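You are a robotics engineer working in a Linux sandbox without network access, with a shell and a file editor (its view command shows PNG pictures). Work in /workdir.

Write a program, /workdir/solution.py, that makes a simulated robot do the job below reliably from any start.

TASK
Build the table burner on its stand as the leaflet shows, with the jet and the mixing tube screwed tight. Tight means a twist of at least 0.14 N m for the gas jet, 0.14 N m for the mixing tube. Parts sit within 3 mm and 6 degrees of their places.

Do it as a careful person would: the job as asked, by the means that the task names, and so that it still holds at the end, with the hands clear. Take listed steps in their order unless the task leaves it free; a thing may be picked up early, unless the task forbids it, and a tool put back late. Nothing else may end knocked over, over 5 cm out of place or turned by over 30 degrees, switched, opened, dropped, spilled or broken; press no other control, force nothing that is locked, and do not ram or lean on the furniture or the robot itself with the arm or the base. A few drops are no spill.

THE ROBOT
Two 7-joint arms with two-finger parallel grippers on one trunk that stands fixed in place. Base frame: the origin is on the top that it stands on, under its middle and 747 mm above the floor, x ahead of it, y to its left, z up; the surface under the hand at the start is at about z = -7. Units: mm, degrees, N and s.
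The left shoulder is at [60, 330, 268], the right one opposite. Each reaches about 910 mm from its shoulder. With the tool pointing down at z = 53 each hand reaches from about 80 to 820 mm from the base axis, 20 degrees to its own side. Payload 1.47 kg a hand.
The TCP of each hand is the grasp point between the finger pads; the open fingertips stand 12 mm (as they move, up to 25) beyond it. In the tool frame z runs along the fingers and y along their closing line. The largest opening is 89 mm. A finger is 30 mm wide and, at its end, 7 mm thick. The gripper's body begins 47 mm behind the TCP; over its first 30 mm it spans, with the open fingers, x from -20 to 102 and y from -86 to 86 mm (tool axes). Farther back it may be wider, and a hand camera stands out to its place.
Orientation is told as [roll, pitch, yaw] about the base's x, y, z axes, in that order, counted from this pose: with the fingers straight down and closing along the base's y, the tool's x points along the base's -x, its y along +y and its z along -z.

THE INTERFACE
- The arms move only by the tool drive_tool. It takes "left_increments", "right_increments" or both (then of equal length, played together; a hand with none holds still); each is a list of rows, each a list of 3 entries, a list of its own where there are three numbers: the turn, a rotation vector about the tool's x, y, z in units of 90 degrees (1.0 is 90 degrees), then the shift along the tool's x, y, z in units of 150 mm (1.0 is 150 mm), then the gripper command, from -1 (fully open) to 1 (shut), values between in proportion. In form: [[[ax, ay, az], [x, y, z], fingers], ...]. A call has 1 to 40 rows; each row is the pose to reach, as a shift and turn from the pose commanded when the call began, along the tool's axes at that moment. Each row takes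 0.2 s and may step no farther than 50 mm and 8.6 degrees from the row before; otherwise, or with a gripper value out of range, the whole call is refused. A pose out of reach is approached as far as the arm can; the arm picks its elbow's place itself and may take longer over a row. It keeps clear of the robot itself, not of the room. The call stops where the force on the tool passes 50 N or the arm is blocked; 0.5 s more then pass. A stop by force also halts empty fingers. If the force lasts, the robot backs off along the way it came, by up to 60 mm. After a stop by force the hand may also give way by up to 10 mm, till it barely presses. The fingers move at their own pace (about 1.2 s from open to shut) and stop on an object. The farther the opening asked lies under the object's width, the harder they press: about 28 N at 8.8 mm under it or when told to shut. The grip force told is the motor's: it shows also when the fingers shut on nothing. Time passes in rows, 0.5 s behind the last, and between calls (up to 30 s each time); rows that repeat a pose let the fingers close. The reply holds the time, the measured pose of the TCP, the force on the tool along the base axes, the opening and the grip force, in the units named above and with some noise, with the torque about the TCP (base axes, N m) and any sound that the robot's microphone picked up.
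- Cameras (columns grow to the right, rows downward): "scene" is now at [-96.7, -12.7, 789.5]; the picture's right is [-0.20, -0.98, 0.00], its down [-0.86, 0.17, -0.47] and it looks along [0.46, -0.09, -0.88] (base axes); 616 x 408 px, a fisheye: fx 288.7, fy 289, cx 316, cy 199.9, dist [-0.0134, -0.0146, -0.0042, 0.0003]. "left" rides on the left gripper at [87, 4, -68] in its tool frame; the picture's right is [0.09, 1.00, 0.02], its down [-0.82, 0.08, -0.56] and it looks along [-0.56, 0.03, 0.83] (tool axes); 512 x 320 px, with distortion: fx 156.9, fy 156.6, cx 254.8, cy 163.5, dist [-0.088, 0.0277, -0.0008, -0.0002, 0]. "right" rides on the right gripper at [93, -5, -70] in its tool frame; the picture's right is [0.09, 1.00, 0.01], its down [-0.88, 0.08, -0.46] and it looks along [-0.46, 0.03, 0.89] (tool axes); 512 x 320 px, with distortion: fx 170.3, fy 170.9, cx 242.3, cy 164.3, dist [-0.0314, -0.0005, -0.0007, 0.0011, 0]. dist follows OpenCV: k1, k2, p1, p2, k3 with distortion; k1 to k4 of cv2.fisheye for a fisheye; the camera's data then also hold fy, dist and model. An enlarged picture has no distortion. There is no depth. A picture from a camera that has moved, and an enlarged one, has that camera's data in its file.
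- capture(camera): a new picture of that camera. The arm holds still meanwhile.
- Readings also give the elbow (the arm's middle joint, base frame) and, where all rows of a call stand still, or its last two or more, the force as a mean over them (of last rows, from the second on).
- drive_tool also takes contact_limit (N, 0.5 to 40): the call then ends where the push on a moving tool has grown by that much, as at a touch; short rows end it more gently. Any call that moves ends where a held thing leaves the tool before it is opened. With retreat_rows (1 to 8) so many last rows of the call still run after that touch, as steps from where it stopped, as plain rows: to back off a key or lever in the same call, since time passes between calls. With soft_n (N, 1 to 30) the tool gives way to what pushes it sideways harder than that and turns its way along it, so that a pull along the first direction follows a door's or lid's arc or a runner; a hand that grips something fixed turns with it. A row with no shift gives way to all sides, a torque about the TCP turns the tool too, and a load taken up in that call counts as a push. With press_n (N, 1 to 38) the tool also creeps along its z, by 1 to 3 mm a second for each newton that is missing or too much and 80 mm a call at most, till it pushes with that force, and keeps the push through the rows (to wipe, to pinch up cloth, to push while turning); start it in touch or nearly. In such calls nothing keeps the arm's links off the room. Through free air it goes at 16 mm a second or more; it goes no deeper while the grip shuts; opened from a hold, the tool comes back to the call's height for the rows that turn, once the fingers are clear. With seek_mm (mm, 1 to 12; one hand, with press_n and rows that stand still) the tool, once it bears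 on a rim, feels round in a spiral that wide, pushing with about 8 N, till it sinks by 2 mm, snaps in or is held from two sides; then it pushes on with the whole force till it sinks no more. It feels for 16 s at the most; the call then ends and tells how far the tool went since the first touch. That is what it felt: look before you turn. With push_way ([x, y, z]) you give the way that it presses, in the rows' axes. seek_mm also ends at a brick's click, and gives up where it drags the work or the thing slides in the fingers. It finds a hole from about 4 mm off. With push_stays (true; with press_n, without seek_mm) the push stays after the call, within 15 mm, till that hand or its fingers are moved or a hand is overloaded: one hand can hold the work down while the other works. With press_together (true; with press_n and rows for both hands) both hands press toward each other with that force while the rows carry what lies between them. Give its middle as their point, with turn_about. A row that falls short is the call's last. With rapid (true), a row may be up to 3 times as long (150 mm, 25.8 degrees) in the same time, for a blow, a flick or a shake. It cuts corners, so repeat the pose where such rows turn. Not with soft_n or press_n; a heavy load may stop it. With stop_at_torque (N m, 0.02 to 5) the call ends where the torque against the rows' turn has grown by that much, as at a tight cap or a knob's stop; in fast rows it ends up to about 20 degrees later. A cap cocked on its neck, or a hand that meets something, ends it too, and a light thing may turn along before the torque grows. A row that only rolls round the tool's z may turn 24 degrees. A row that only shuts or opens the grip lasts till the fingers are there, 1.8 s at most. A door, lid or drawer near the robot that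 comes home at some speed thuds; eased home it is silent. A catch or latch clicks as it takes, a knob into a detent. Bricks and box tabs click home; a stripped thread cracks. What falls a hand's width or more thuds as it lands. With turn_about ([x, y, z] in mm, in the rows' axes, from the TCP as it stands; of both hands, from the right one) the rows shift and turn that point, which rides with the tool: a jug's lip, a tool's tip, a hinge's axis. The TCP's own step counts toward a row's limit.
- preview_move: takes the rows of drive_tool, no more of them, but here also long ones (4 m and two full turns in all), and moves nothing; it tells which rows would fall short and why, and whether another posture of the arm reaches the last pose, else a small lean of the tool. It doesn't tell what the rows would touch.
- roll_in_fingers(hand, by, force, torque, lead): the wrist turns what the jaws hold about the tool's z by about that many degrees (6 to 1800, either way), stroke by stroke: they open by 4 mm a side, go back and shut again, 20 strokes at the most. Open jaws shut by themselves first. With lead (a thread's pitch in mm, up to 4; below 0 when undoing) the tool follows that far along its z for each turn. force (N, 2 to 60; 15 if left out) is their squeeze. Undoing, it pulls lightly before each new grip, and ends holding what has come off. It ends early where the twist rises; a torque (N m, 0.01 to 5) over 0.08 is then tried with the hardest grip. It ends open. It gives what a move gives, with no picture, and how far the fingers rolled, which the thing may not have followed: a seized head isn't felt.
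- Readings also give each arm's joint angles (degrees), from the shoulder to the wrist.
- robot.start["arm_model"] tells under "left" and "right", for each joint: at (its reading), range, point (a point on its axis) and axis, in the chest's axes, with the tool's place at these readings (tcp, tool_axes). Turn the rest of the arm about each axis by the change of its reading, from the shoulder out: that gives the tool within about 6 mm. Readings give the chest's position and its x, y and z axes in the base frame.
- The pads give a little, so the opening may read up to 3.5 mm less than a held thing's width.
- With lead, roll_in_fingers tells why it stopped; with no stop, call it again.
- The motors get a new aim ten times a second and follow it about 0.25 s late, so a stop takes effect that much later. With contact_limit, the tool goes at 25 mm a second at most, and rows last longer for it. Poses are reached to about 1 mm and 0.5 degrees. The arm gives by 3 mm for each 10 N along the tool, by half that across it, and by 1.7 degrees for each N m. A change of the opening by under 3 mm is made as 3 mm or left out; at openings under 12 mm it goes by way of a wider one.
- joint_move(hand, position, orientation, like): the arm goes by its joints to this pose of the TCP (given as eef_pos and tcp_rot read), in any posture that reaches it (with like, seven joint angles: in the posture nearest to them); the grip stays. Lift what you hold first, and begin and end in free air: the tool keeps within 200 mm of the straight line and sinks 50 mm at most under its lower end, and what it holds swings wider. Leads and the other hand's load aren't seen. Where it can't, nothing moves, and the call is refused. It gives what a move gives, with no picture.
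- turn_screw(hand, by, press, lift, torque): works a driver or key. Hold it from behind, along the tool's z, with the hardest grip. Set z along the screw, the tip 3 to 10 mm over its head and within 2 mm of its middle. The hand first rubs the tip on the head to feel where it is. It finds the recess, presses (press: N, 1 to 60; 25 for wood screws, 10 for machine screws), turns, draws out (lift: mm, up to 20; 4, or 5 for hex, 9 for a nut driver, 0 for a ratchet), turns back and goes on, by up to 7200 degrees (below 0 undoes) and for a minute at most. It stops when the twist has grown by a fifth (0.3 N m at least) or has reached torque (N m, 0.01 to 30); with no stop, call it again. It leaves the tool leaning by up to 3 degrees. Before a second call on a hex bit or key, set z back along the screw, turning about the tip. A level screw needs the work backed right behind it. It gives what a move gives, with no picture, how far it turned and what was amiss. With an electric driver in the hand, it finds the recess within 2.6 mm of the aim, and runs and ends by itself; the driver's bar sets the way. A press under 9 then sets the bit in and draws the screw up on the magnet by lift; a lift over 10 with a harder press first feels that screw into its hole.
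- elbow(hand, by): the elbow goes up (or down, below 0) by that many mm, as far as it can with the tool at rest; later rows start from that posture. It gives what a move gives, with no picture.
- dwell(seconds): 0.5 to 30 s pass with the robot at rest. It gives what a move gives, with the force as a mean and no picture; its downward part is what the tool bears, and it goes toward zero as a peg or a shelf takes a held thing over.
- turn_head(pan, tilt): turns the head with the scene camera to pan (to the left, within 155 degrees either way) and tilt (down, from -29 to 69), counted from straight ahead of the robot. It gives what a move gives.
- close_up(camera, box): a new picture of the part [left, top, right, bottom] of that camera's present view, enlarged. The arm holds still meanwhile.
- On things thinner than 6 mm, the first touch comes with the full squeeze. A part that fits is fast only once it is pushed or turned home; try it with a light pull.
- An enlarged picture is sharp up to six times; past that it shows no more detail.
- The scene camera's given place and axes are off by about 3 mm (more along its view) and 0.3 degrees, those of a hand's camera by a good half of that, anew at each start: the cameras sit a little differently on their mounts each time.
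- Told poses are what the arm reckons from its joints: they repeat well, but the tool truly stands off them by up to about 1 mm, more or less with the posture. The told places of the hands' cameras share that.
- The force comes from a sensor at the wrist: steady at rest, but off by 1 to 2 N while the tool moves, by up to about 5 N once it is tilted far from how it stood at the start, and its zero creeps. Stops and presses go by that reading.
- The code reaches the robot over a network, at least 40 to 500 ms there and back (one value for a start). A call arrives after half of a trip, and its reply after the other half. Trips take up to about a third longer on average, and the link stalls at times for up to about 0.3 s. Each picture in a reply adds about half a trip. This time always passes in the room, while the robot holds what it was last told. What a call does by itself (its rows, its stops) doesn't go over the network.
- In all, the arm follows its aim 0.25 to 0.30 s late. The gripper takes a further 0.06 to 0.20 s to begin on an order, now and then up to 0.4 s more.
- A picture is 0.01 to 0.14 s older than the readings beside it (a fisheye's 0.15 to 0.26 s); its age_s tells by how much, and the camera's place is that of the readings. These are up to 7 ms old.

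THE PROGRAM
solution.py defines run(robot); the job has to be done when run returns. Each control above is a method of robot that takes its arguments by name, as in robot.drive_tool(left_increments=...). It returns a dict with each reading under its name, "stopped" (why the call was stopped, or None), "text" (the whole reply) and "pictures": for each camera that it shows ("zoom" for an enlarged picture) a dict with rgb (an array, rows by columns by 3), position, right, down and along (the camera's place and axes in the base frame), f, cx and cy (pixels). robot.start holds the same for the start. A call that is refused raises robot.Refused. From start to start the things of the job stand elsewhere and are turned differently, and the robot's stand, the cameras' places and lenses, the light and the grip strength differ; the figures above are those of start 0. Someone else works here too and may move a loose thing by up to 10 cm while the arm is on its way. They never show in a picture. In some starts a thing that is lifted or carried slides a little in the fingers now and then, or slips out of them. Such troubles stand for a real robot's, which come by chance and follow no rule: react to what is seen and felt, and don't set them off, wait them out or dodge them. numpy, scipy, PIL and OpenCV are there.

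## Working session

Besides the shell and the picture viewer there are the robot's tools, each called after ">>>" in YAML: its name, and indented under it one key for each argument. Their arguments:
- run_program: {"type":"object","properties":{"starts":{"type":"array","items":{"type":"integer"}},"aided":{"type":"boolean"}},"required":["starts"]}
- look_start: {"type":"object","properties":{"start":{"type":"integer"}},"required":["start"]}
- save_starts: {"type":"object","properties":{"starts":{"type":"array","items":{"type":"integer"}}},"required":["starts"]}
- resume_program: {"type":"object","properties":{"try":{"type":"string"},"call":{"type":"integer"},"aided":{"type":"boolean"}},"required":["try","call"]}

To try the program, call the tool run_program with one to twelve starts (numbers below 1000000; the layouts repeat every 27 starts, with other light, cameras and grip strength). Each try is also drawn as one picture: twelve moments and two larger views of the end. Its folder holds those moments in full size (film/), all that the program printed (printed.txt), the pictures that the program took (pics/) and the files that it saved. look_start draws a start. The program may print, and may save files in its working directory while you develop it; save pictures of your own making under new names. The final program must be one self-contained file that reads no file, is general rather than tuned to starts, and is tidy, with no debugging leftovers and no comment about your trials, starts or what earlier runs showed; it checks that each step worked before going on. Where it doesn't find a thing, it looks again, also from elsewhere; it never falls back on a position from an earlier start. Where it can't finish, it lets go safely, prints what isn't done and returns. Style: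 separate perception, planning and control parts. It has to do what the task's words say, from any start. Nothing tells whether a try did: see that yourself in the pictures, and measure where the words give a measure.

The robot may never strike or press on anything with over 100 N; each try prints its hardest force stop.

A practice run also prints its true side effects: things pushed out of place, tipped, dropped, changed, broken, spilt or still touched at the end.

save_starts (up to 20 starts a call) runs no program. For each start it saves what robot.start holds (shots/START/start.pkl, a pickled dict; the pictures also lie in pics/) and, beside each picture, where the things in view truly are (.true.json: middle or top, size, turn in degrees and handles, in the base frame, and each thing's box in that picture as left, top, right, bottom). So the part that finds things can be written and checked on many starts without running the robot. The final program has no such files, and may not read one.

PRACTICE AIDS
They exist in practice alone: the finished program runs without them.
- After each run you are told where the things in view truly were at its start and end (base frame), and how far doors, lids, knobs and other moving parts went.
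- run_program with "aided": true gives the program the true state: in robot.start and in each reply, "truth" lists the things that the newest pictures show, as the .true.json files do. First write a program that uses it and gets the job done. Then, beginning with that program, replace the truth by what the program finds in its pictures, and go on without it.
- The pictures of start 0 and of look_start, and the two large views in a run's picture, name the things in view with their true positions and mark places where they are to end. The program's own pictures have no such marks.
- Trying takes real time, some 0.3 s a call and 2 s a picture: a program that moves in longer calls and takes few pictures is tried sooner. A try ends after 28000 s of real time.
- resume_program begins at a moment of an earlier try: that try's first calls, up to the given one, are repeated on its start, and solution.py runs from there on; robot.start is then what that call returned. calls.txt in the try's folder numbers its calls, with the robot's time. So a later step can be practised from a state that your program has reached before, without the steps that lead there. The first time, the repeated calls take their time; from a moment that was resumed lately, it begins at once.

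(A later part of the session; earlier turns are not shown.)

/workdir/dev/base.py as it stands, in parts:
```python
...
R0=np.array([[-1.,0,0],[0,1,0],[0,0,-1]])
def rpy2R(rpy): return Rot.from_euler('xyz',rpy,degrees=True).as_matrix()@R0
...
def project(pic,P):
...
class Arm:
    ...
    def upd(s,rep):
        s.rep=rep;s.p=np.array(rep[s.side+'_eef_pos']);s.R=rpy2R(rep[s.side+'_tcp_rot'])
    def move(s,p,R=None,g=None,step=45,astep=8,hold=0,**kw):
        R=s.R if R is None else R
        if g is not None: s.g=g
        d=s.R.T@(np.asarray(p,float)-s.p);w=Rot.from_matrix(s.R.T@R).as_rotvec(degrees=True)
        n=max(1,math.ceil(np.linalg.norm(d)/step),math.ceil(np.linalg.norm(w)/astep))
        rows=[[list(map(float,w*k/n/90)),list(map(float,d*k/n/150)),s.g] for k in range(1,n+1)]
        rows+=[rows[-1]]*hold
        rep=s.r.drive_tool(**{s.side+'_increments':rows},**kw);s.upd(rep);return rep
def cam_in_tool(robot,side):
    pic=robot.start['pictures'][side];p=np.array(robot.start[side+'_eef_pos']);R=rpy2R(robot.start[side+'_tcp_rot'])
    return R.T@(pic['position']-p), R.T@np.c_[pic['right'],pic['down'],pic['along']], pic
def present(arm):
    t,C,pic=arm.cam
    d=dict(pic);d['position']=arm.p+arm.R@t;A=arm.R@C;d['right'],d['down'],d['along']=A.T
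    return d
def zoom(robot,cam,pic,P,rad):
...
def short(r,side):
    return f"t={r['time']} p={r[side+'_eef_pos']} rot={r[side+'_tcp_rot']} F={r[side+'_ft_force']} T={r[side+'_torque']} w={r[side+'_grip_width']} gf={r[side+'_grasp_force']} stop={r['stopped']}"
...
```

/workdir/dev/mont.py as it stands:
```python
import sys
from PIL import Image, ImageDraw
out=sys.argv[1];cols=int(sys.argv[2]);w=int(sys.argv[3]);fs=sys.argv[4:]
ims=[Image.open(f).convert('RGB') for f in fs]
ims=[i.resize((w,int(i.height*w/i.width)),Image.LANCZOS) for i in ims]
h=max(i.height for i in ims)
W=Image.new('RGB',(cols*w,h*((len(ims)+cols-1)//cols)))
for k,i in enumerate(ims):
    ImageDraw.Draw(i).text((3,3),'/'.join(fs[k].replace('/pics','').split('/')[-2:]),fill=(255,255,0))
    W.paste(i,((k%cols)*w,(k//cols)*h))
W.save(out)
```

```bash
cd /workdir && cut -c1-260 runs/004_start0/printed.txt | grep -v "times; it" | sed 's/the force on the tool changed by as much as was asked; the commanded pose.*/TOUCH/' | head -75
```

```text
89 t=13.3 p=[200.0, 129.9, 5.5] rot=[-0.1, 0.0, -0.1] F=[-0.2, -0.2, 0.7] T=[0.02, -0.01, 0.0] w=88.9 gf=0.1 stop=stopped in row 18 (left hand): TOUCH
time: 13.3
left_eef_pos: [200.0, 129.9, 5.5]
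left_tcp_rot: [-0.1, 0.0, -0.1]
left_ft_force: [-0.2, -0.2, 0.7]
left_torque: [0.02, -0.01, 0.0]
left_grip_width: 88.9
left_grasp_force: 0.1
left_joint angles: [76.0, -9.0, -26.2, 173.9, -15.5, 14.5, -115.1]
left_elbow: [83.0, 335.1, 564.9]
right_eef_pos: [330.6, -329.4, 330.8]
right_tcp_rot: [-0.1, 0.1, -0.1]
right_ft_force: [-0.1, 0.1, -0.1]
right_torque: [-0.01, -0.01, 0.01]
right_grip_width: 88.9
right_grasp_force: 0.0
right_joint angles: [41.5, -47.6, -26.0, 133.9, -18.9, 90.8, -156.9]
right_elbow: [-62.9, -470.2, 500.1]
left joints allow a turn about the tool's z of: [100.0, -310.0]
chest position: [-0.1, 0.2, 267.9]
chest axes: [[1.0, 0.0, 0.0], [0.0, 1.0, 0.0], [0.0, 0.0, 1.0]]
head pan, tilt: [-11.4, 61.8]
stopped in row 18 (left hand): TOUCH
75 t=19.4 p=[200.1, 129.8, 10.4] rot=[-0.1, 0.0, -0.1] F=[0.0, 0.1, 0.7] T=[0.04, 0.03, 0.02] w=75.2 gf=0.6 stop=stopped in row 16 (left hand): TOUCH
60 t=25.0 p=[199.5, 129.9, 14.2] rot=[0.0, 0.0, -0.1] F=[-0.3, 0.2, 0.6] T=[0.02, -0.04, 0.01] w=60.0 gf=0.0 stop=stopped in row 13 (left hand): TOUCH
45 t=30.4 p=[200.4, 129.9, 16.7] rot=[0.0, 0.0, -0.1] F=[0.2, 0.2, 0.7] T=[-0.04, 0.04, 0.0] w=45.2 gf=0.0 stop=stopped in row 11 (left hand): TOUCH
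30 t=35.4 p=[199.6, 130.0, 18.2] rot=[0.0, 0.0, 0.4] F=[0.3, -0.1, 1.0] T=[0.02, 0.03, 0.0] w=30.0 gf=0.0 stop=stopped in row 10 (left hand): TOUCH
15 t=40.2 p=[200.1, 129.7, 18.6] rot=[0.0, 0.0, -0.1] F=[0.6, 0.0, 0.6] T=[-0.01, 0.06, -0.01] w=15.2 gf=0.1 stop=stopped in row 9 (left hand): TOUCH
0 t=45.2 p=[199.7, 130.1, 17.5] rot=[0.0, 0.0, -0.1] F=[0.5, 0.1, 0.3] T=[0.01, 0.06, 0.0] w=0.0 gf=22.2 stop=stopped in row 10 (left hand): TOUCH
gas jet t=57.6 p=[324.3, 277.3, 33.0] rot=[0.1, 0.1, 0.0] F=[0.4, 0.4, -0.1] T=[-0.06, 0.05, 0.0] w=47.9 gf=0.1 stop=None
gas jet t=59.9 p=[324.6, 278.5, 33.3] rot=[-0.4, 0.2, 0.0] F=[0.3, 0.1, 0.0] T=[-0.01, 0.06, 0.0] w=27.7 gf=16.3 stop=None
t=67.0 p=[327.0, -191.5, 282.2] rot=[0.1, -19.3, 89.7] F=[-0.2, -0.5, -0.4] T=[0.07, -0.02, -0.03] w=88.9 gf=0.0 stop=None
t=68.6 p=[326.9, -188.2, 282.8] rot=[-0.1, -20.0, 89.7] F=[-0.1, 0.0, -0.1] T=[0.02, -0.02, 0.0] w=88.9 gf=0.0 stop=None
gas jet t=77.1 p=[324.6, 278.5, 32.7] rot=[0.0, -0.1, -0.1] F=[0.3, 0.1, 0.6] T=[0.0, 0.05, 0.0] w=27.7 gf=16.7 stop=stopped in row 7 (left hand): TOUCH
air shutter t=86.8 p=[323.4, 222.4, 41.2] rot=[-0.1, -0.5, 0.0] F=[0.6, 0.5, 0.1] T=[-0.08, 0.08, -0.01] w=50.9 gf=0.1 stop=None
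air shutter t=89.1 p=[321.9, 222.6, 41.2] rot=[0.0, 0.0, 0.1] F=[0.2, 0.6, -0.1] T=[-0.11, 0.03, -0.01] w=31.2 gf=16.6 stop=None
t=95.4 p=[325.6, -165.1, 280.1] rot=[0.2, -22.6, 89.5] F=[-0.1, 0.1, -0.5] T=[0.03, 0.0, 0.0] w=88.9 gf=0.1 stop=None
t=97.0 p=[325.3, -160.9, 279.1] rot=[0.1, -23.2, 89.0] F=[-0.1, 0.1, -0.2] T=[0.01, 0.0, 0.01] w=88.9 gf=0.1 stop=None
air shutter t=105.5 p=[322.5, 222.4, 41.1] rot=[0.2, -0.1, -0.1] F=[-0.2, -0.2, 0.2] T=[-0.04, 0.03, -0.01] w=31.2 gf=16.4 stop=stopped in row 7 (left hand): TOUCH
pierced gallery t=115.2 p=[429.9, 190.5, 41.6] rot=[-0.3, -0.3, 0.0] F=[0.4, 0.4, 0.3] T=[-0.06, 0.05, 0.0] w=81.7 gf=0.0 stop=None
pierced gallery t=117.5 p=[430.3, 189.3, 43.0] rot=[0.1, 0.1, 0.0] F=[-0.1, -0.8, 0.3] T=[-0.07, 0.05, -0.01] w=61.2 gf=16.7 stop=None
t=123.9 p=[324.2, -132.2, 274.2] rot=[0.2, -26.8, 88.9] F=[-0.2, 0.1, -0.1] T=[0.01, -0.03, 0.0] w=88.9 gf=0.0 stop=None
t=125.5 p=[322.6, -127.8, 273.1] rot=[0.6, -27.7, 88.5] F=[-0.3, 0.1, -0.2] T=[0.02, -0.02, -0.01] w=88.9 gf=0.0 stop=None
pierced gallery t=133.9 p=[430.3, 189.6, 42.8] rot=[0.1, -0.1, 0.2] F=[0.4, 0.2, -2.2] T=[-0.03, 0.06, 0.0] w=61.2 gf=16.6 stop=stopped in row 7 (left hand): TOUCH
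glass chimney t=151.0 p=[343.8, -181.9, 123.1] rot=[-0.1, -0.1, 0.4] F=[-0.1, 0.3, 0.2] T=[-0.03, 0.0, 0.01] w=73.0 gf=0.0 stop=None
glass chimney t=153.3 p=[343.9, -182.1, 123.3] rot=[0.5, -0.3, -0.1] F=[-0.2, 0.4, 0.3] T=[-0.06, 0.0, 0.01] w=52.4 gf=16.5 stop=None
t=159.8 p=[328.5, 241.5, 276.1] rot=[-0.5, -12.1, -89.8] F=[0.5, 0.4, 0.1] T=[-0.06, 0.07, -0.03] w=81.7 gf=0.0 stop=None
t=161.4 p=[327.5, 237.6, 276.1] rot=[-0.6, -12.7, -89.3] F=[0.5, 0.1, -0.3] T=[-0.03, 0.09, -0.03] w=81.7 gf=0.1 stop=None
glass chimney t=169.7 p=[333.9, -292.4, 123.4] rot=[-0.1, -0.2, 0.1] F=[-0.2, 0.5, 0.2] T=[-0.1, -0.06, 0.0] w=52.4 gf=17.0 stop=stopped in row 7 (right hand): TOUCH
clay burner head t=179.7 p=[285.1, -148.5, 46.0] rot=[0.4, -0.2, 0.2] F=[0.0, 0.3, 0.2] T=[-0.05, 0.01, 0.0] w=43.3 gf=0.1 stop=None
clay burner head t=181.9 p=[285.0, -148.7, 45.9] rot=[0.0, 0.3, 0.1] F=[-0.1, 0.3, -0.1] T=[-0.02, -0.02, 0.0] w=23.2 gf=17.3 stop=None
t=188.2 p=[326.5, 215.3, 274.9] rot=[-0.5, -15.6, -89.3] F=[0.1, -0.2, -0.2] T=[0.01, 0.02, -0.01] w=81.7 gf=0.1 stop=None
t=189.8 p=[326.0, 212.4, 274.7] rot=[-0.6, -16.2, -89.3] F=[0.1, 0.2, 0.5] T=[-0.02, 0.03, -0.01] w=81.7 gf=0.0 stop=None
clay burner head t=198.3 p=[285.2, -148.8, 45.9] rot=[0.0, 0.1, 0.3] F=[-0.3, 0.3, 0.2] T=[-0.04, -0.03, 0.0] w=23.2 gf=17.3 stop=stopped in row 7 (right hand): TOUCH
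tall mantle t=207.6 p=[211.3, -273.9, 190.7] rot=[0.1, 0.1, -0.2] F=[-0.2, 0.4, 0.2] T=[-0.05, 0.01, -0.01] w=52.4 gf=0.0 stop=None
tall mantle t=209.3 p=[211.3, -273.9, 190.6] rot=[0.1, 0.1, -0.2] F=[-0.2, 0.4, 0.1] T=[-0.05, 0.0, 0.0] w=28.5 gf=0.1 stop=None
t=215.8 p=[324.8, 182.9, 276.1] rot=[-0.6, -20.0, -88.9] F=[0.4, 0.4, 0.4] T=[-0.04, 0.07, -0.03] w=81.7 gf=0.1 stop=None
t=217.4 p=[324.2, 178.4, 276.3] rot=[-0.7, -20.8, -88.8] F=[0.0, 0.3, 0.2] T=[-0.03, 0.0, -0.02] w=81.7 gf=0.0 stop=None
Traceback (most recent call last):
  File "solution.py", line 88, in run
    A.move([gp[0],gp[1],260],R0);A.move(np.array(gp)+[0,0,10],R0);r=A.move(np.array(gp)-[0,0,3],R0,contact_limit=3,step=2);print(n,short(r,A.side))
                                                                    ~~~~~~^^^^^^^^^^^^^^^^^^^^^^^^^^^^^^^^^^^^^^^^^^^^^^^^
  File "solution.py", line 30, in move
    rep=s.r.drive_tool(**{s.side+'_increments':rows},**kw);s.upd(rep);return rep
Refused: the rows must be a list of 1 to 40 entries
```

View /workdir/runs/004_start0/film.png

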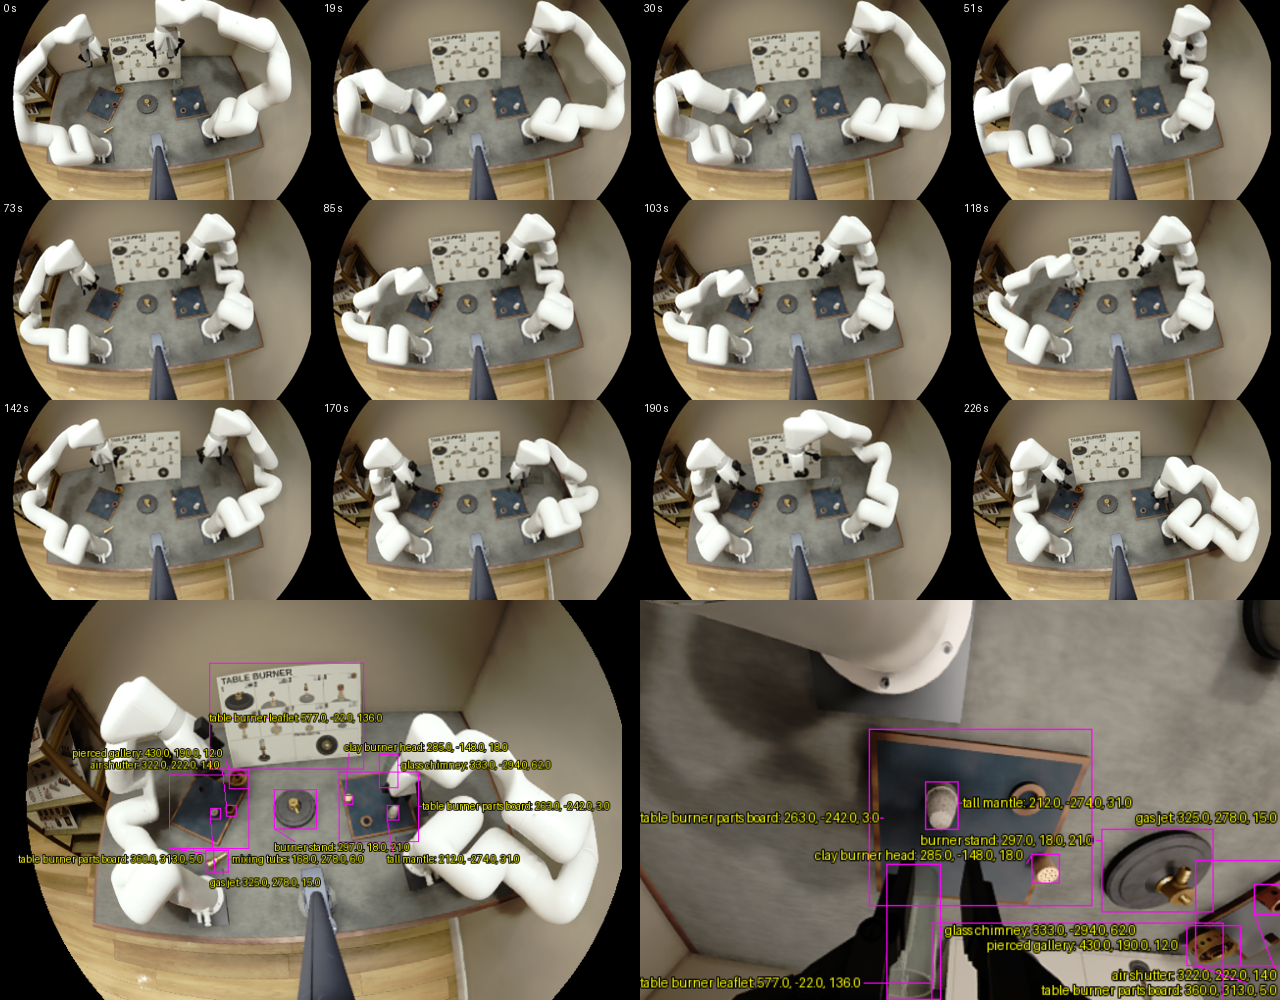

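```bash
cd /workdir && P=runs/004_start0/pics; ls $P | grep zoom.png | tr '\n' ' '; F=($P/*zoom.png); python3 dev/mont.py pics/a.png 3 640 ${F[0]} ${F[2]} ${F[3]} ${F[5]} ${F[6]} ${F[8]} ${F[9]} ${F[11]} ${F[12]} ${F[14]}
```

```text
037_zoom.png 039_zoom.png 040_zoom.png 057_zoom.png 060_zoom.png 061_zoom.png 078_zoom.png 080_zoom.png 081_zoom.png 100_zoom.png 102_zoom.png 103_zoom.png 118_zoom.png 121_zoom.png 122_zoom.png 137_zoom.png 139_zoom.png 140_zoom.png 
```

View /workdir/pics/a.png

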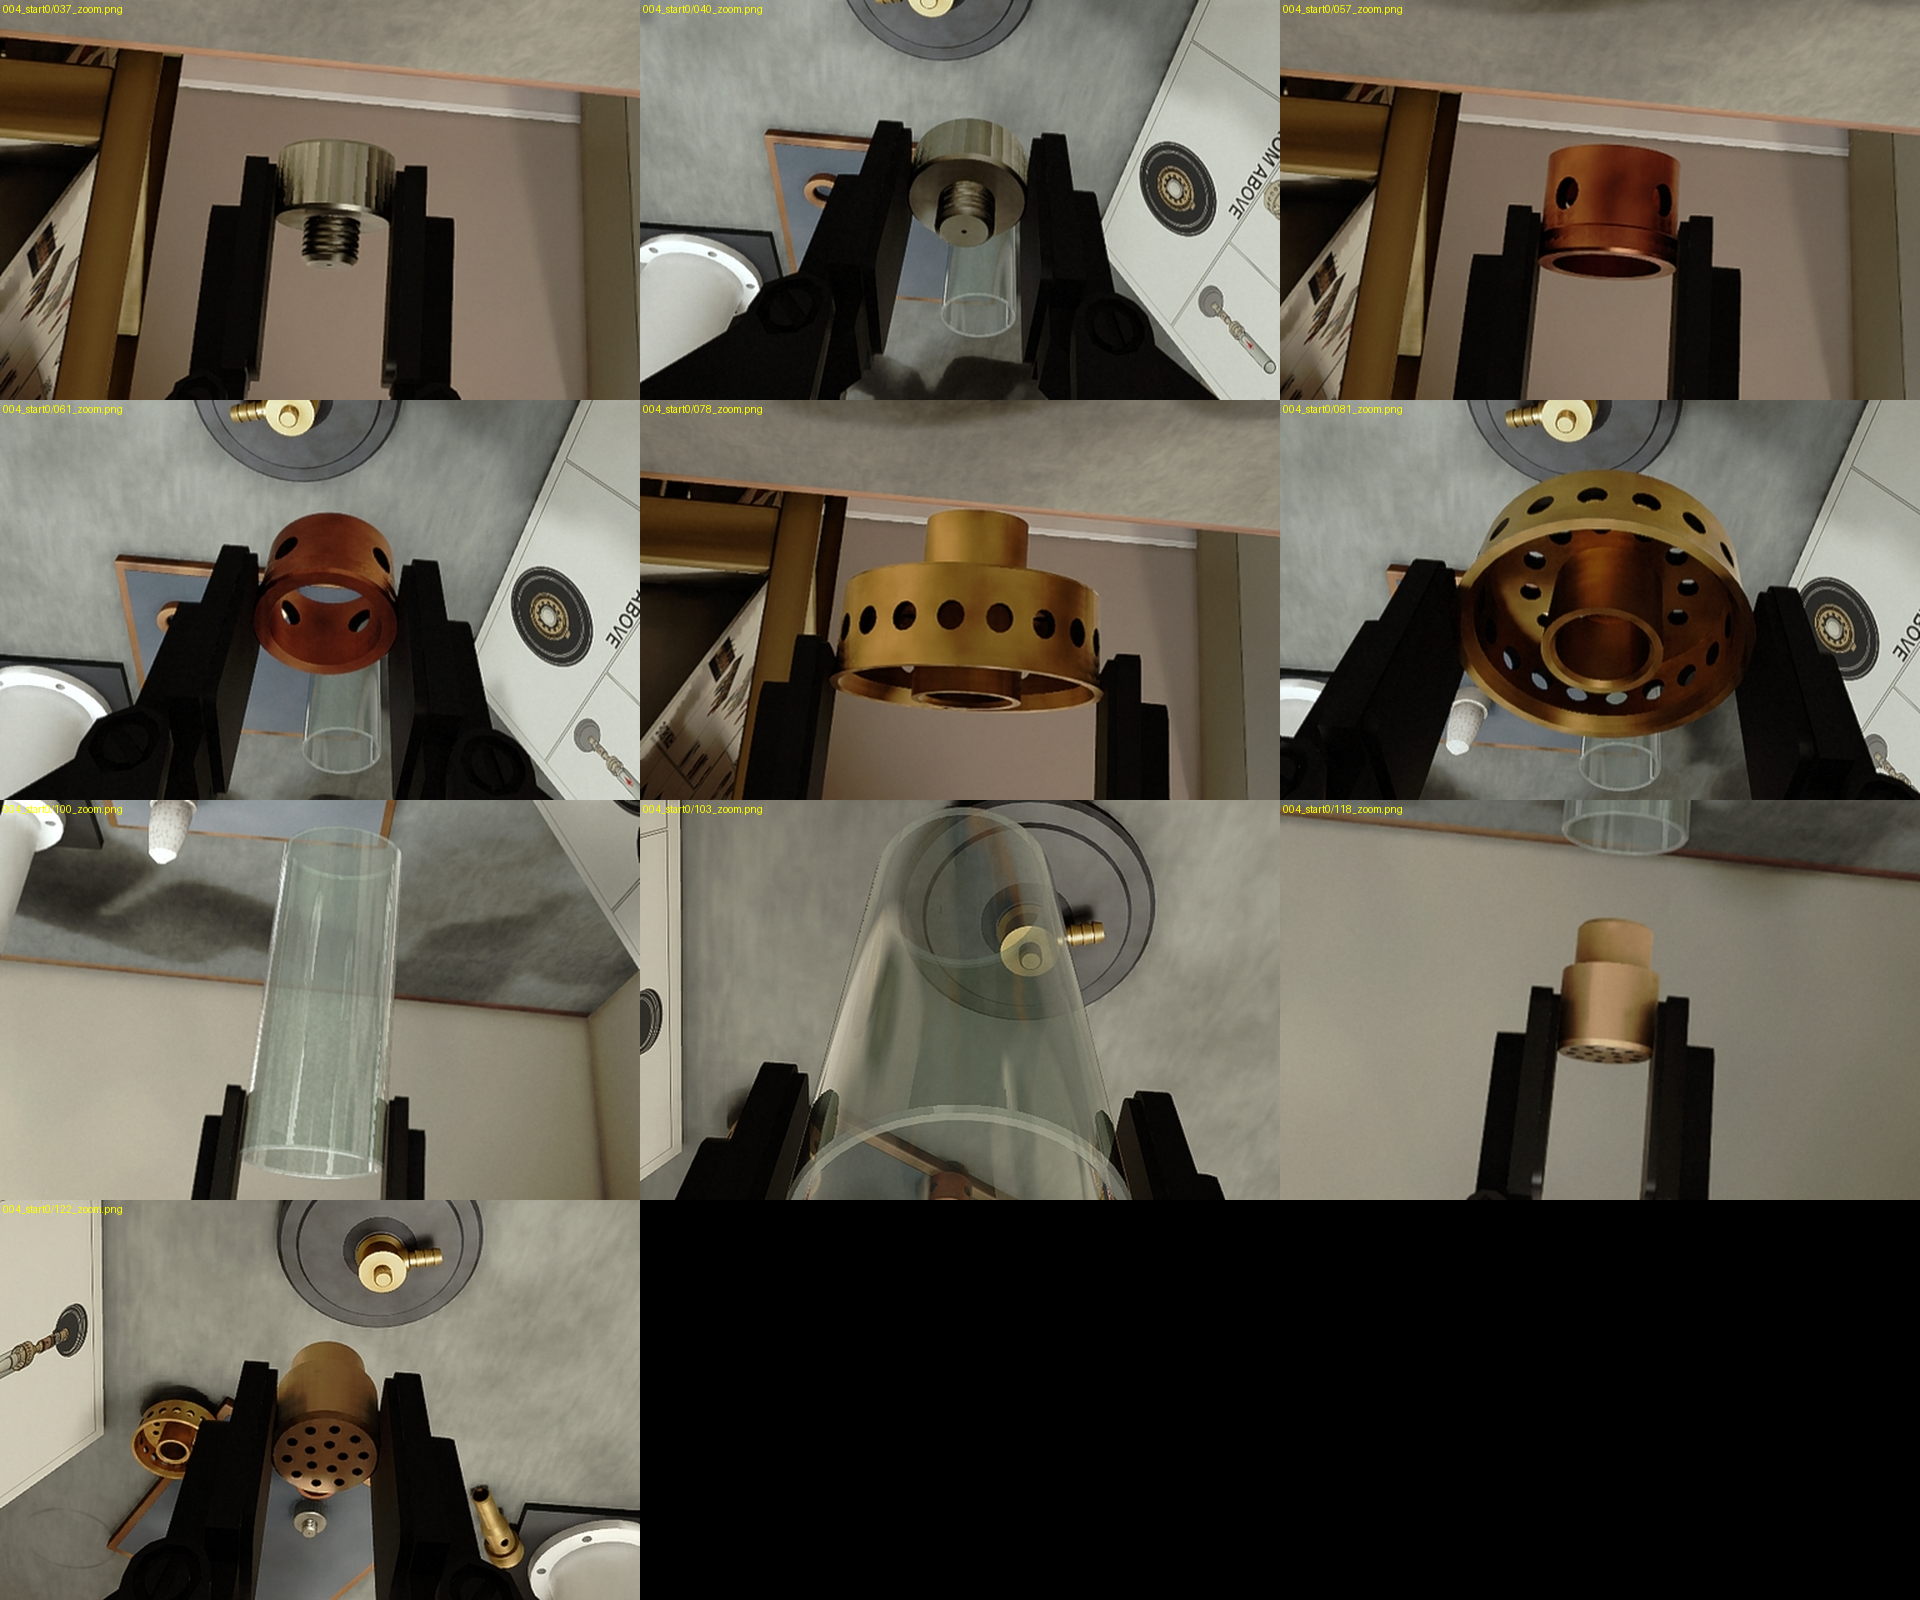

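```bash
cd /workdir && cat >> dev/base.py <<'E'
def preview(A,poses):
    rows=[]
    for p,R in poses:
        d=A.R.T@(np.asarray(p,float)-A.p);w=Rot.from_matrix(A.R.T@R).as_rotvec(degrees=True)
        rows.append([list(map(float,w/90)),list(map(float,d/150)),A.g])
    t=time.time()
    r=A.r.preview_move(**{A.side+'_increments':rows})
    return r,time.time()-t
E
cat dev/base.py > solution.py; cat >> solution.py <<'E'
def run(robot):
    L=Arm(robot,'left');R=Arm(robot,'right')
    R.move([330,-330,330],R0)
    for p in [(238,385),(168,278),(300,0)]:
      for yaw in (0,90,-90,179):
        r,t=preview(L,[([p[0],p[1],200],rpy2R([0,0,yaw])),([p[0],p[1],100],rpy2R([0,0,yaw])),([p[0],p[1],35],rpy2R([0,0,yaw]))])
        print(p,yaw,round(t,2),r['text'])
    print({k:v for k,v in r.items() if k!='truth'})
    for p,o in [([238,385,120],[0,0,0]),([238,385,120],[0,0,90]),([238,385,120],[0,0,180]),([560,0,100],[0,0,0]),([300,100,200],[0,0,180])]:
        if p[0]==560: continue
        t=time.time()
        try:
            r=robot.joint_move(hand='left',position=p,orientation=o);print(p,o,short(r,'left'),r['left_joint angles'],r['left_elbow'],r['text'].split('head pan')[1],time.time()-t)
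        except robot.Refused as e: print(p,o,'refused',e)
E
```

```text
(no output)
```

>>> run_program:
  starts: [0]
  aided: true

```text
start 0: the program ran to its end; ended at 17 s after 17 calls; force stops 0; side effects: none; picture: runs/005_start0/film.png
truly, at the start (base frame, mm): burner stand middle [297.0, 18.0, 21.0], turned 103.0 degrees; air shutter middle [322.0, 223.0, 14.0], turned -93.0 degrees; pierced gallery middle [430.0, 190.0, 12.0], turned -142.0 degrees; clay burner head middle [285.0, -149.0, 18.0], turned -117.0 degrees; tall mantle middle [212.0, -274.0, 31.0], turned -31.0 degrees; glass chimney middle [344.0, -182.0, 62.0], turned -96.0 degrees; gas jet middle [324.0, 278.0, 15.0], turned 174.0 degrees; mixing tube middle [168.0, 278.0, 6.0], turned 32.0 degrees; table burner parts board middle [360.0, 313.0, 5.0], turned -120.0 degrees; table burner leaflet middle [577.0, -22.0, 136.0], turned -95.0 degrees; table burner parts board middle [263.0, -242.0, 3.0], turned -91.0 degrees
truly, at the end (base frame, mm): burner stand middle [297.0, 18.0, 21.0], turned 103.0 degrees; air shutter middle [322.0, 223.0, 14.0], turned -93.0 degrees; pierced gallery middle [430.0, 190.0, 12.0], turned -142.0 degrees; clay burner head middle [285.0, -149.0, 18.0], turned -117.0 degrees; tall mantle middle [212.0, -274.0, 31.0], turned -31.0 degrees; glass chimney middle [344.0, -182.0, 62.0], turned -96.0 degrees; gas jet middle [324.0, 278.0, 15.0], turned 174.0 degrees; mixing tube middle [168.0, 278.0, 6.0], turned 32.0 degrees; table burner parts board middle [360.0, 313.0, 5.0], turned -120.0 degrees; table burner leaflet middle [577.0, -22.0, 136.0], turned -95.0 degrees; table burner parts board middle [263.0, -242.0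, 3.0], turned -91.0 degrees
(238, 385) 0 0.21 every row is in reach
(238, 385) 90 0.53 every row is in reach
(238, 385) -90 0.43 left hand would fall short: row 1, 2, 3 (row 1: joint 2, 7 at its end (1 is at the shoulder); short by 55.0 mm and 18.0 degrees; another posture of the arm reaches the last pose)
(238, 385) 179 0.72 every row is in reach
(168, 278) 0 0.4 left hand would fall short: row 1, 2, 3 (row 1: the arm would meet the robot's body; short by 47.0 mm and 0.0 degrees; no clear posture reaches the last pose from here; it does with the tool turned by [0.0, 30.0, 0.0] degrees about the base axes)
(168, 278) 90 0.49 left hand would fall short: row 1, 2, 3 (row 1: the arm would meet the robot's body; short by 41.0 mm and 12.0 degrees; no clear posture reaches the last pose from here)
(168, 278) -90 0.48 left hand would fall short: row 1, 2, 3 (row 1: the arm would meet the robot's body; short by 28.0 mm and 9.0 degrees; no clear posture reaches the last pose from here)
(168, 278) 179 0.63 left hand would fall short: row 2, 3 (row 2: the arm would meet the robot's body; short by 46.0 mm and 0.0 degrees; no clear posture reaches the last pose from here; it does with the tool turned by [15.0, 0.0, 0.0] degrees about the base axes)
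(300, 0) 0 0.56 every row is in reach
(300, 0) 90 0.21 every row is in reach
(300, 0) -90 0.24 every row is in reach
(300, 0) 179 0.25 every row is in reach
{'stopped': None, 'text': 'every row is in reach', 'every row is in reach': '', 'pictures': {}}
[238, 385, 120] [0, 0, 0] t=8.8 p=[238.0, 385.0, 119.8] rot=[0.1, 0.0, 0.0] F=[0.1, 0.3, 0.2] T=[-0.04, 0.02, 0.01] w=88.9 gf=0.0 stop=None [27.4, -80.3, -49.4, 174.2, -48.9, 84.2, -157.0] [-173.0, 495.8, 351.1] , tilt: [-11.4, 61.8] 1.2884418964385986
[238, 385, 120] [0, 0, 90] t=11.6 p=[237.7, 385.2, 119.7] rot=[0.1, -0.1, 90.1] F=[0.3, 0.0, 0.0] T=[0.0, 0.05, 0.0] w=88.9 gf=0.1 stop=None [25.9, -78.8, -48.2, 174.4, -47.6, 82.6, -68.2] [-175.0, 488.0, 359.1] , tilt: [-11.4, 61.8] 1.682666540145874
[238, 385, 120] [0, 0, 180] t=14.6 p=[238.0, 385.1, 119.7] rot=[0.0, 0.0, -179.9] F=[0.0, 0.3, 0.2] T=[-0.05, 0.02, 0.0] w=88.9 gf=0.0 stop=None [39.5, -95.5, -57.1, 172.3, -57.9, 99.6, 33.0] [-139.0, 550.8, 268.0] , tilt: [-11.4, 61.8] 2.1952004432678223
[300, 100, 200] [0, 0, 180] t=17.2 p=[299.7, 99.6, 199.8] rot=[-0.1, -0.1, -179.9] F=[0.0, 0.6, 0.5] T=[-0.09, 0.01, 0.0] w=88.9 gf=0.0 stop=None [31.5, -25.6, 11.5, 145.9, 5.7, 59.6, 39.1] [-14.0, 363.0, 553.9] , tilt: [-11.4, 61.8] 1.567121982574463
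```

```bash
cd /workdir && cat $(ls -d runs/* | tail -1)/printed.txt
```

```text
(238, 385) 0 0.21 every row is in reach
(238, 385) 90 0.53 every row is in reach
(238, 385) -90 0.43 left hand would fall short: row 1, 2, 3 (row 1: joint 2, 7 at its end (1 is at the shoulder); short by 55.0 mm and 18.0 degrees; another posture of the arm reaches the last pose)
(238, 385) 179 0.72 every row is in reach
(168, 278) 0 0.4 left hand would fall short: row 1, 2, 3 (row 1: the arm would meet the robot's body; short by 47.0 mm and 0.0 degrees; no clear posture reaches the last pose from here; it does with the tool turned by [0.0, 30.0, 0.0] degrees about the base axes)
(168, 278) 90 0.49 left hand would fall short: row 1, 2, 3 (row 1: the arm would meet the robot's body; short by 41.0 mm and 12.0 degrees; no clear posture reaches the last pose from here)
(168, 278) -90 0.48 left hand would fall short: row 1, 2, 3 (row 1: the arm would meet the robot's body; short by 28.0 mm and 9.0 degrees; no clear posture reaches the last pose from here)
(168, 278) 179 0.63 left hand would fall short: row 2, 3 (row 2: the arm would meet the robot's body; short by 46.0 mm and 0.0 degrees; no clear posture reaches the last pose from here; it does with the tool turned by [15.0, 0.0, 0.0] degrees about the base axes)
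(300, 0) 0 0.56 every row is in reach
(300, 0) 90 0.21 every row is in reach
(300, 0) -90 0.24 every row is in reach
(300, 0) 179 0.25 every row is in reach
{'stopped': None, 'text': 'every row is in reach', 'every row is in reach': '', 'pictures': {}}
[238, 385, 120] [0, 0, 0] t=8.8 p=[238.0, 385.0, 119.8] rot=[0.1, 0.0, 0.0] F=[0.1, 0.3, 0.2] T=[-0.04, 0.02, 0.01] w=88.9 gf=0.0 stop=None [27.4, -80.3, -49.4, 174.2, -48.9, 84.2, -157.0] [-173.0, 495.8, 351.1] , tilt: [-11.4, 61.8] 1.2884418964385986
[238, 385, 120] [0, 0, 90] t=11.6 p=[237.7, 385.2, 119.7] rot=[0.1, -0.1, 90.1] F=[0.3, 0.0, 0.0] T=[0.0, 0.05, 0.0] w=88.9 gf=0.1 stop=None [25.9, -78.8, -48.2, 174.4, -47.6, 82.6, -68.2] [-175.0, 488.0, 359.1] , tilt: [-11.4, 61.8] 1.682666540145874
[238, 385, 120] [0, 0, 180] t=14.6 p=[238.0, 385.1, 119.7] rot=[0.0, 0.0, -179.9] F=[0.0, 0.3, 0.2] T=[-0.05, 0.02, 0.0] w=88.9 gf=0.0 stop=None [39.5, -95.5, -57.1, 172.3, -57.9, 99.6, 33.0] [-139.0, 550.8, 268.0] , tilt: [-11.4, 61.8] 2.1952004432678223
[300, 100, 200] [0, 0, 180] t=17.2 p=[299.7, 99.6, 199.8] rot=[-0.1, -0.1, -179.9] F=[0.0, 0.6, 0.5] T=[-0.09, 0.01, 0.0] w=88.9 gf=0.0 stop=None [31.5, -25.6, 11.5, 145.9, 5.7, 59.6, 39.1] [-14.0, 363.0, 553.9] , tilt: [-11.4, 61.8] 1.567121982574463
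```

```bash
cd /workdir && cat > dev/util.py <<'E'
import json, numpy as np, cv2
from PIL import Image
def load(f):
    d=json.load(open(f.replace('.png','.json')))
    for k in ('position','right','down','along'): d[k]=np.array(d[k],float)
    d['rgb']=np.array(Image.open(f).convert('RGB'));return d
def rect(pic,o,ax,rr,z0,z1,k=10,gain=1.0):
    from base import project
    o=np.array(o,float);ax=np.array(ax,float)
    u=np.cross(ax,o-pic['position']);u/=np.linalg.norm(u)
    r=np.arange(-rr,rr,1/k);z=np.arange(z1,z0,-1/k)
    P=o+r[None,:,None]*u+z[:,None,None]*ax
    uv=project(pic,P.reshape(-1,3)).reshape(len(z),len(r),2).astype(np.float32)
    im=cv2.remap(pic['rgb'],uv[...,0],uv[...,1],cv2.INTER_CUBIC)
    im=(255*(im/255.)**(1/gain)).astype(np.uint8)
    ov=im.copy()
    for a in range(-int(rr//5)*5,int(rr),5):
        x=int((a+rr)*k);cv2.line(ov,(x,0),(x,im.shape[0]),(0,255,255),1);cv2.putText(im,str(a),(x+1,10),0,0.35,(255,255,0));cv2.putText(ov,str(a),(x+1,10),0,0.35,(255,255,0))
    for a in range(int(z0//5)*5,int(z1),5):
        y=int((z1-a)*k);cv2.line(ov,(0,y),(im.shape[1],y),(0,255,255),1);cv2.putText(im,str(a),(1,y-1),0,0.35,(255,255,0));cv2.putText(ov,str(a),(1,y-1),0,0.35,(255,255,0))
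    return cv2.addWeighted(im,0.8,ov,0.2,0)
def tile(ims,cols,out):
    h=max(i.shape[0] for i in ims);w=max(i.shape[1] for i in ims)
    W=np.zeros((h*((len(ims)+cols-1)//cols),w*cols,3),np.uint8)
    for k,i in enumerate(ims): W[k//cols*h:k//cols*h+i.shape[0],k%cols*w:k%cols*w+i.shape[1]]=i
    Image.fromarray(W).save(out)
E
cat dev/base.py > solution.py; cat >> solution.py <<'E'
def run(robot):
    T={t['name']:t for t in robot.start['truth']}
    L=Arm(robot,'left');R=Arm(robot,'right')
    L.cam=cam_in_tool(robot,'left');R.cam=cam_in_tool(robot,'right')
    out=[]
    def jm(A,p,rpy):
        try: A.upd(robot.joint_move(hand=A.side,position=list(map(float,p)),orientation=list(map(float,rpy))));A.upd(robot.dwell(seconds=0.5));return True
        except robot.Refused as e: print('refused',p,rpy,e);return False
    def views(A,n,yaws,back,z,rad):
        c=np.array(T[n]['centre'])
        for y in yaws:
            d=np.array([math.cos(math.radians(y)),math.sin(math.radians(y)),0])
            p=c-d*back;p[2]=z
            if not jm(A,p+[0,0,90],[0,0,y]): continue
            out.append((n,A.side,zoom(robot,A.side,present(A),c,rad),A.p,A.R))
            if 'stand' in n: out.append((n,A.side,zoom(robot,A.side,present(A),c+[0,0,10],35),A.p,A.R))
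            A.move(p,hold=2)
            out.append((n,A.side,zoom(robot,A.side,present(A),c,rad),A.p,A.R))
            if 'stand' in n: out.append((n,A.side,zoom(robot,A.side,present(A),c+[0,0,10],35),A.p,A.R))
            A.move(p+[0,0,90])
    R.move([330,-380,330],R0)
    views(L,'burner stand',[0,-90,180],100,60,75)
    views(L,'mixing tube',[115,200,160],110,60,42)
    views(L,'gas jet',[180,90,45],80,60,25)
    views(L,'air shutter',[180,90,45],80,60,25)
    views(L,'pierced gallery',[0,-90,45],80,70,42)
    jm(L,[330,380,330],[0,0,0])
    views(R,'tall mantle',[-90,180,-140],90,150,42)
    views(R,'clay burner head',[-90,0,180],70,150,25)
    views(R,'glass chimney',[-90,0,180],70,150,75)
    pickle.dump(out,open('views.pkl','wb'))
E
```

```text
(no output)
```

>>> run_program:
  starts: [0]
  aided: true

```text
start 0: the program ran to its end; ended at 205 s after 153 calls; force stops 0; side effects: none; picture: runs/006_start0/film.png
truly, at the start (base frame, mm): burner stand middle [297.0, 18.0, 21.0], turned 103.0 degrees; air shutter middle [322.0, 223.0, 14.0], turned -93.0 degrees; pierced gallery middle [430.0, 190.0, 12.0], turned -142.0 degrees; clay burner head middle [285.0, -149.0, 18.0], turned -117.0 degrees; tall mantle middle [212.0, -274.0, 31.0], turned -31.0 degrees; glass chimney middle [344.0, -182.0, 62.0], turned -96.0 degrees; gas jet middle [324.0, 278.0, 15.0], turned 174.0 degrees; mixing tube middle [168.0, 278.0, 6.0], turned 32.0 degrees; table burner parts board middle [360.0, 313.0, 5.0], turned -120.0 degrees; table burner leaflet middle [577.0, -22.0, 136.0], turned -95.0 degrees; table burner parts board middle [263.0, -242.0, 3.0], turned -91.0 degrees
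truly, at the end (base frame, mm): burner stand middle [297.0, 18.0, 21.0], turned 103.0 degrees; air shutter middle [322.0, 223.0, 14.0], turned -93.0 degrees; pierced gallery middle [430.0, 190.0, 12.0], turned -142.0 degrees; clay burner head middle [285.0, -149.0, 18.0], turned -117.0 degrees; tall mantle middle [212.0, -274.0, 31.0], turned -31.0 degrees; glass chimney middle [344.0, -182.0, 62.0], turned -96.0 degrees; gas jet middle [324.0, 278.0, 15.0], turned 174.0 degrees; mixing tube middle [168.0, 278.0, 6.0], turned 32.0 degrees; table burner leaflet middle [577.0, -22.0, 136.0], turned -95.0 degrees; table burner parts board middle [263.0, -242.0, 3.0], turned -91.0 degrees; table burner parts board middle [360.0, 313.0, 5.0], turned -120.0 degrees
0 times; it has an f, cx and cy of its own
[231, 162, 261, 192] 1662.5 (320, 512, 3) 10.60 times; it has an f, cx and cy of its own
[220, 202, 263, 244] 1139.4 (320, 512, 3) 7.26 times; it has an f, cx and cy of its own
[231, 162, 261, 192] 1662.5 (320, 512, 3) 10.60 times; it has an f, cx and cy of its own
[220, 202, 262, 244] 1139.4 (320, 512, 3) 7.26 times; it has an f, cx and cy of its own
[222, 148, 270, 197] 1016.2 (320, 512, 3) 6.48 times; it has an f, cx and cy of its own
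[208, 182, 276, 249] 717.8 (320, 512, 3) 4.57 times; it has an f, cx and cy of its own
[222, 148, 271, 197] 1016.2 (320, 512, 3) 6.48 times; it has an f, cx and cy of its own
[209, 182, 276, 250] 706.3 (320, 512, 3) 4.50 times; it has an f, cx and cy of its own
[222, 148, 271, 196] 1035.5 (320, 512, 3) 6.60 times; it has an f, cx and cy of its own
[208, 181, 275, 248] 717.8 (320, 512, 3) 4.57 times; it has an f, cx and cy of its own
[215, 160, 258, 203] 1267.5 (320, 512, 3) 7.44 times; it has an f, cx and cy of its own
[207, 186, 263, 242] 964.8 (320, 512, 3) 5.67 times; it has an f, cx and cy of its own
[215, 160, 258, 203] 1267.5 (320, 512, 3) 7.44 times; it has an f, cx and cy of its own
[206, 186, 263, 243] 947.9 (320, 512, 3) 5.57 times; it has an f, cx and cy of its own
[215, 160, 258, 203] 1267.5 (320, 512, 3) 7.44 times; it has an f, cx and cy of its own
[206, 186, 263, 242] 964.8 (320, 512, 3) 5.67 times; it has an f, cx and cy of its own
[225, 156, 251, 182] 2106.0 (320, 512, 3) 12.37 times; it has an f, cx and cy of its own
[219, 181, 252, 215] 1596.6 (320, 512, 3) 9.38 times; it has an f, cx and cy of its own
[225, 157, 250, 182] 2165.0 (320, 512, 3) 12.71 times; it has an f, cx and cy of its own
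[220, 182, 253, 215] 1645.1 (320, 512, 3) 9.66 times; it has an f, cx and cy of its own
[224, 156, 250, 182] 2106.0 (320, 512, 3) 12.37 times; it has an f, cx and cy of its own
[219, 181, 252, 215] 1596.6 (320, 512, 3) 9.38 times; it has an f, cx and cy of its own
[194, 138, 280, 224] 632.3 (320, 512, 3) 3.71 times; it has an f, cx and cy of its own
[175, 161, 293, 279] 453.3 (320, 512, 3) 2.66 times; it has an f, cx and cy of its own
[194, 139, 280, 225] 631.5 (320, 512, 3) 3.71 times; it has an f, cx and cy of its own
[175, 161, 293, 279] 453.3 (320, 512, 3) 2.66 times; it has an f, cx and cy of its own
[193, 138, 279, 224] 631.5 (320, 512, 3) 3.71 times; it has an f, cx and cy of its own
[175, 161, 294, 279] 453.3 (320, 512, 3) 2.66 times; it has an f, cx and cy of its own
```

```bash
cd /workdir && sed -i "s/^    print(box,z\['f'\].*//" dev/base.py; ls runs/006_start0; grep refused runs/006_start0/printed.txt; cd dev; cat > t1.py <<'E'
from util import *
import pickle
V=pickle.load(open('../runs/006_start0/views.pkl','rb'))
print([(i,v[0][:5]) for i,v in enumerate(V)])
idx=[2,3,7,11,13,15,17,19,25,31,37,39,43,49,51,53]
tile([V[i][2]['rgb'][::-1,::-1] for i in idx],4,'../pics/a.png')
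E
python3 t1.py
```

```text
calls.txt
film
film.png
pics
printed.txt
solution.py
views.pkl
[(0, 'burne'), (1, 'burne'), (2, 'burne'), (3, 'burne'), (4, 'burne'), (5, 'burne'), (6, 'burne'), (7, 'burne'), (8, 'burne'), (9, 'burne'), (10, 'burne'), (11, 'burne'), (12, 'mixin'), (13, 'mixin'), (14, 'mixin'), (15, 'mixin'), (16, 'mixin'), (17, 'mixin'), (18, 'gas j'), (19, 'gas j'), (20, 'gas j'), (21, 'gas j'), (22, 'gas j'), (23, 'gas j'), (24, 'air s'), (25, 'air s'), (26, 'air s'), (27, 'air s'), (28, 'air s'), (29, 'air s'), (30, 'pierc'), (31, 'pierc'), (32, 'pierc'), (33, 'pierc'), (34, 'pierc'), (35, 'pierc'), (36, 'tall '), (37, 'tall '), (38, 'tall '), (39, 'tall '), (40, 'tall '), (41, 'tall '), (42, 'clay '), (43, 'clay '), (44, 'clay '), (45, 'clay '), (46, 'clay '), (47, 'clay '), (48, 'glass'), (49, 'glass'), (50, 'glass'), (51, 'glass'), (52, 'glass'), (53, 'glass')]
```

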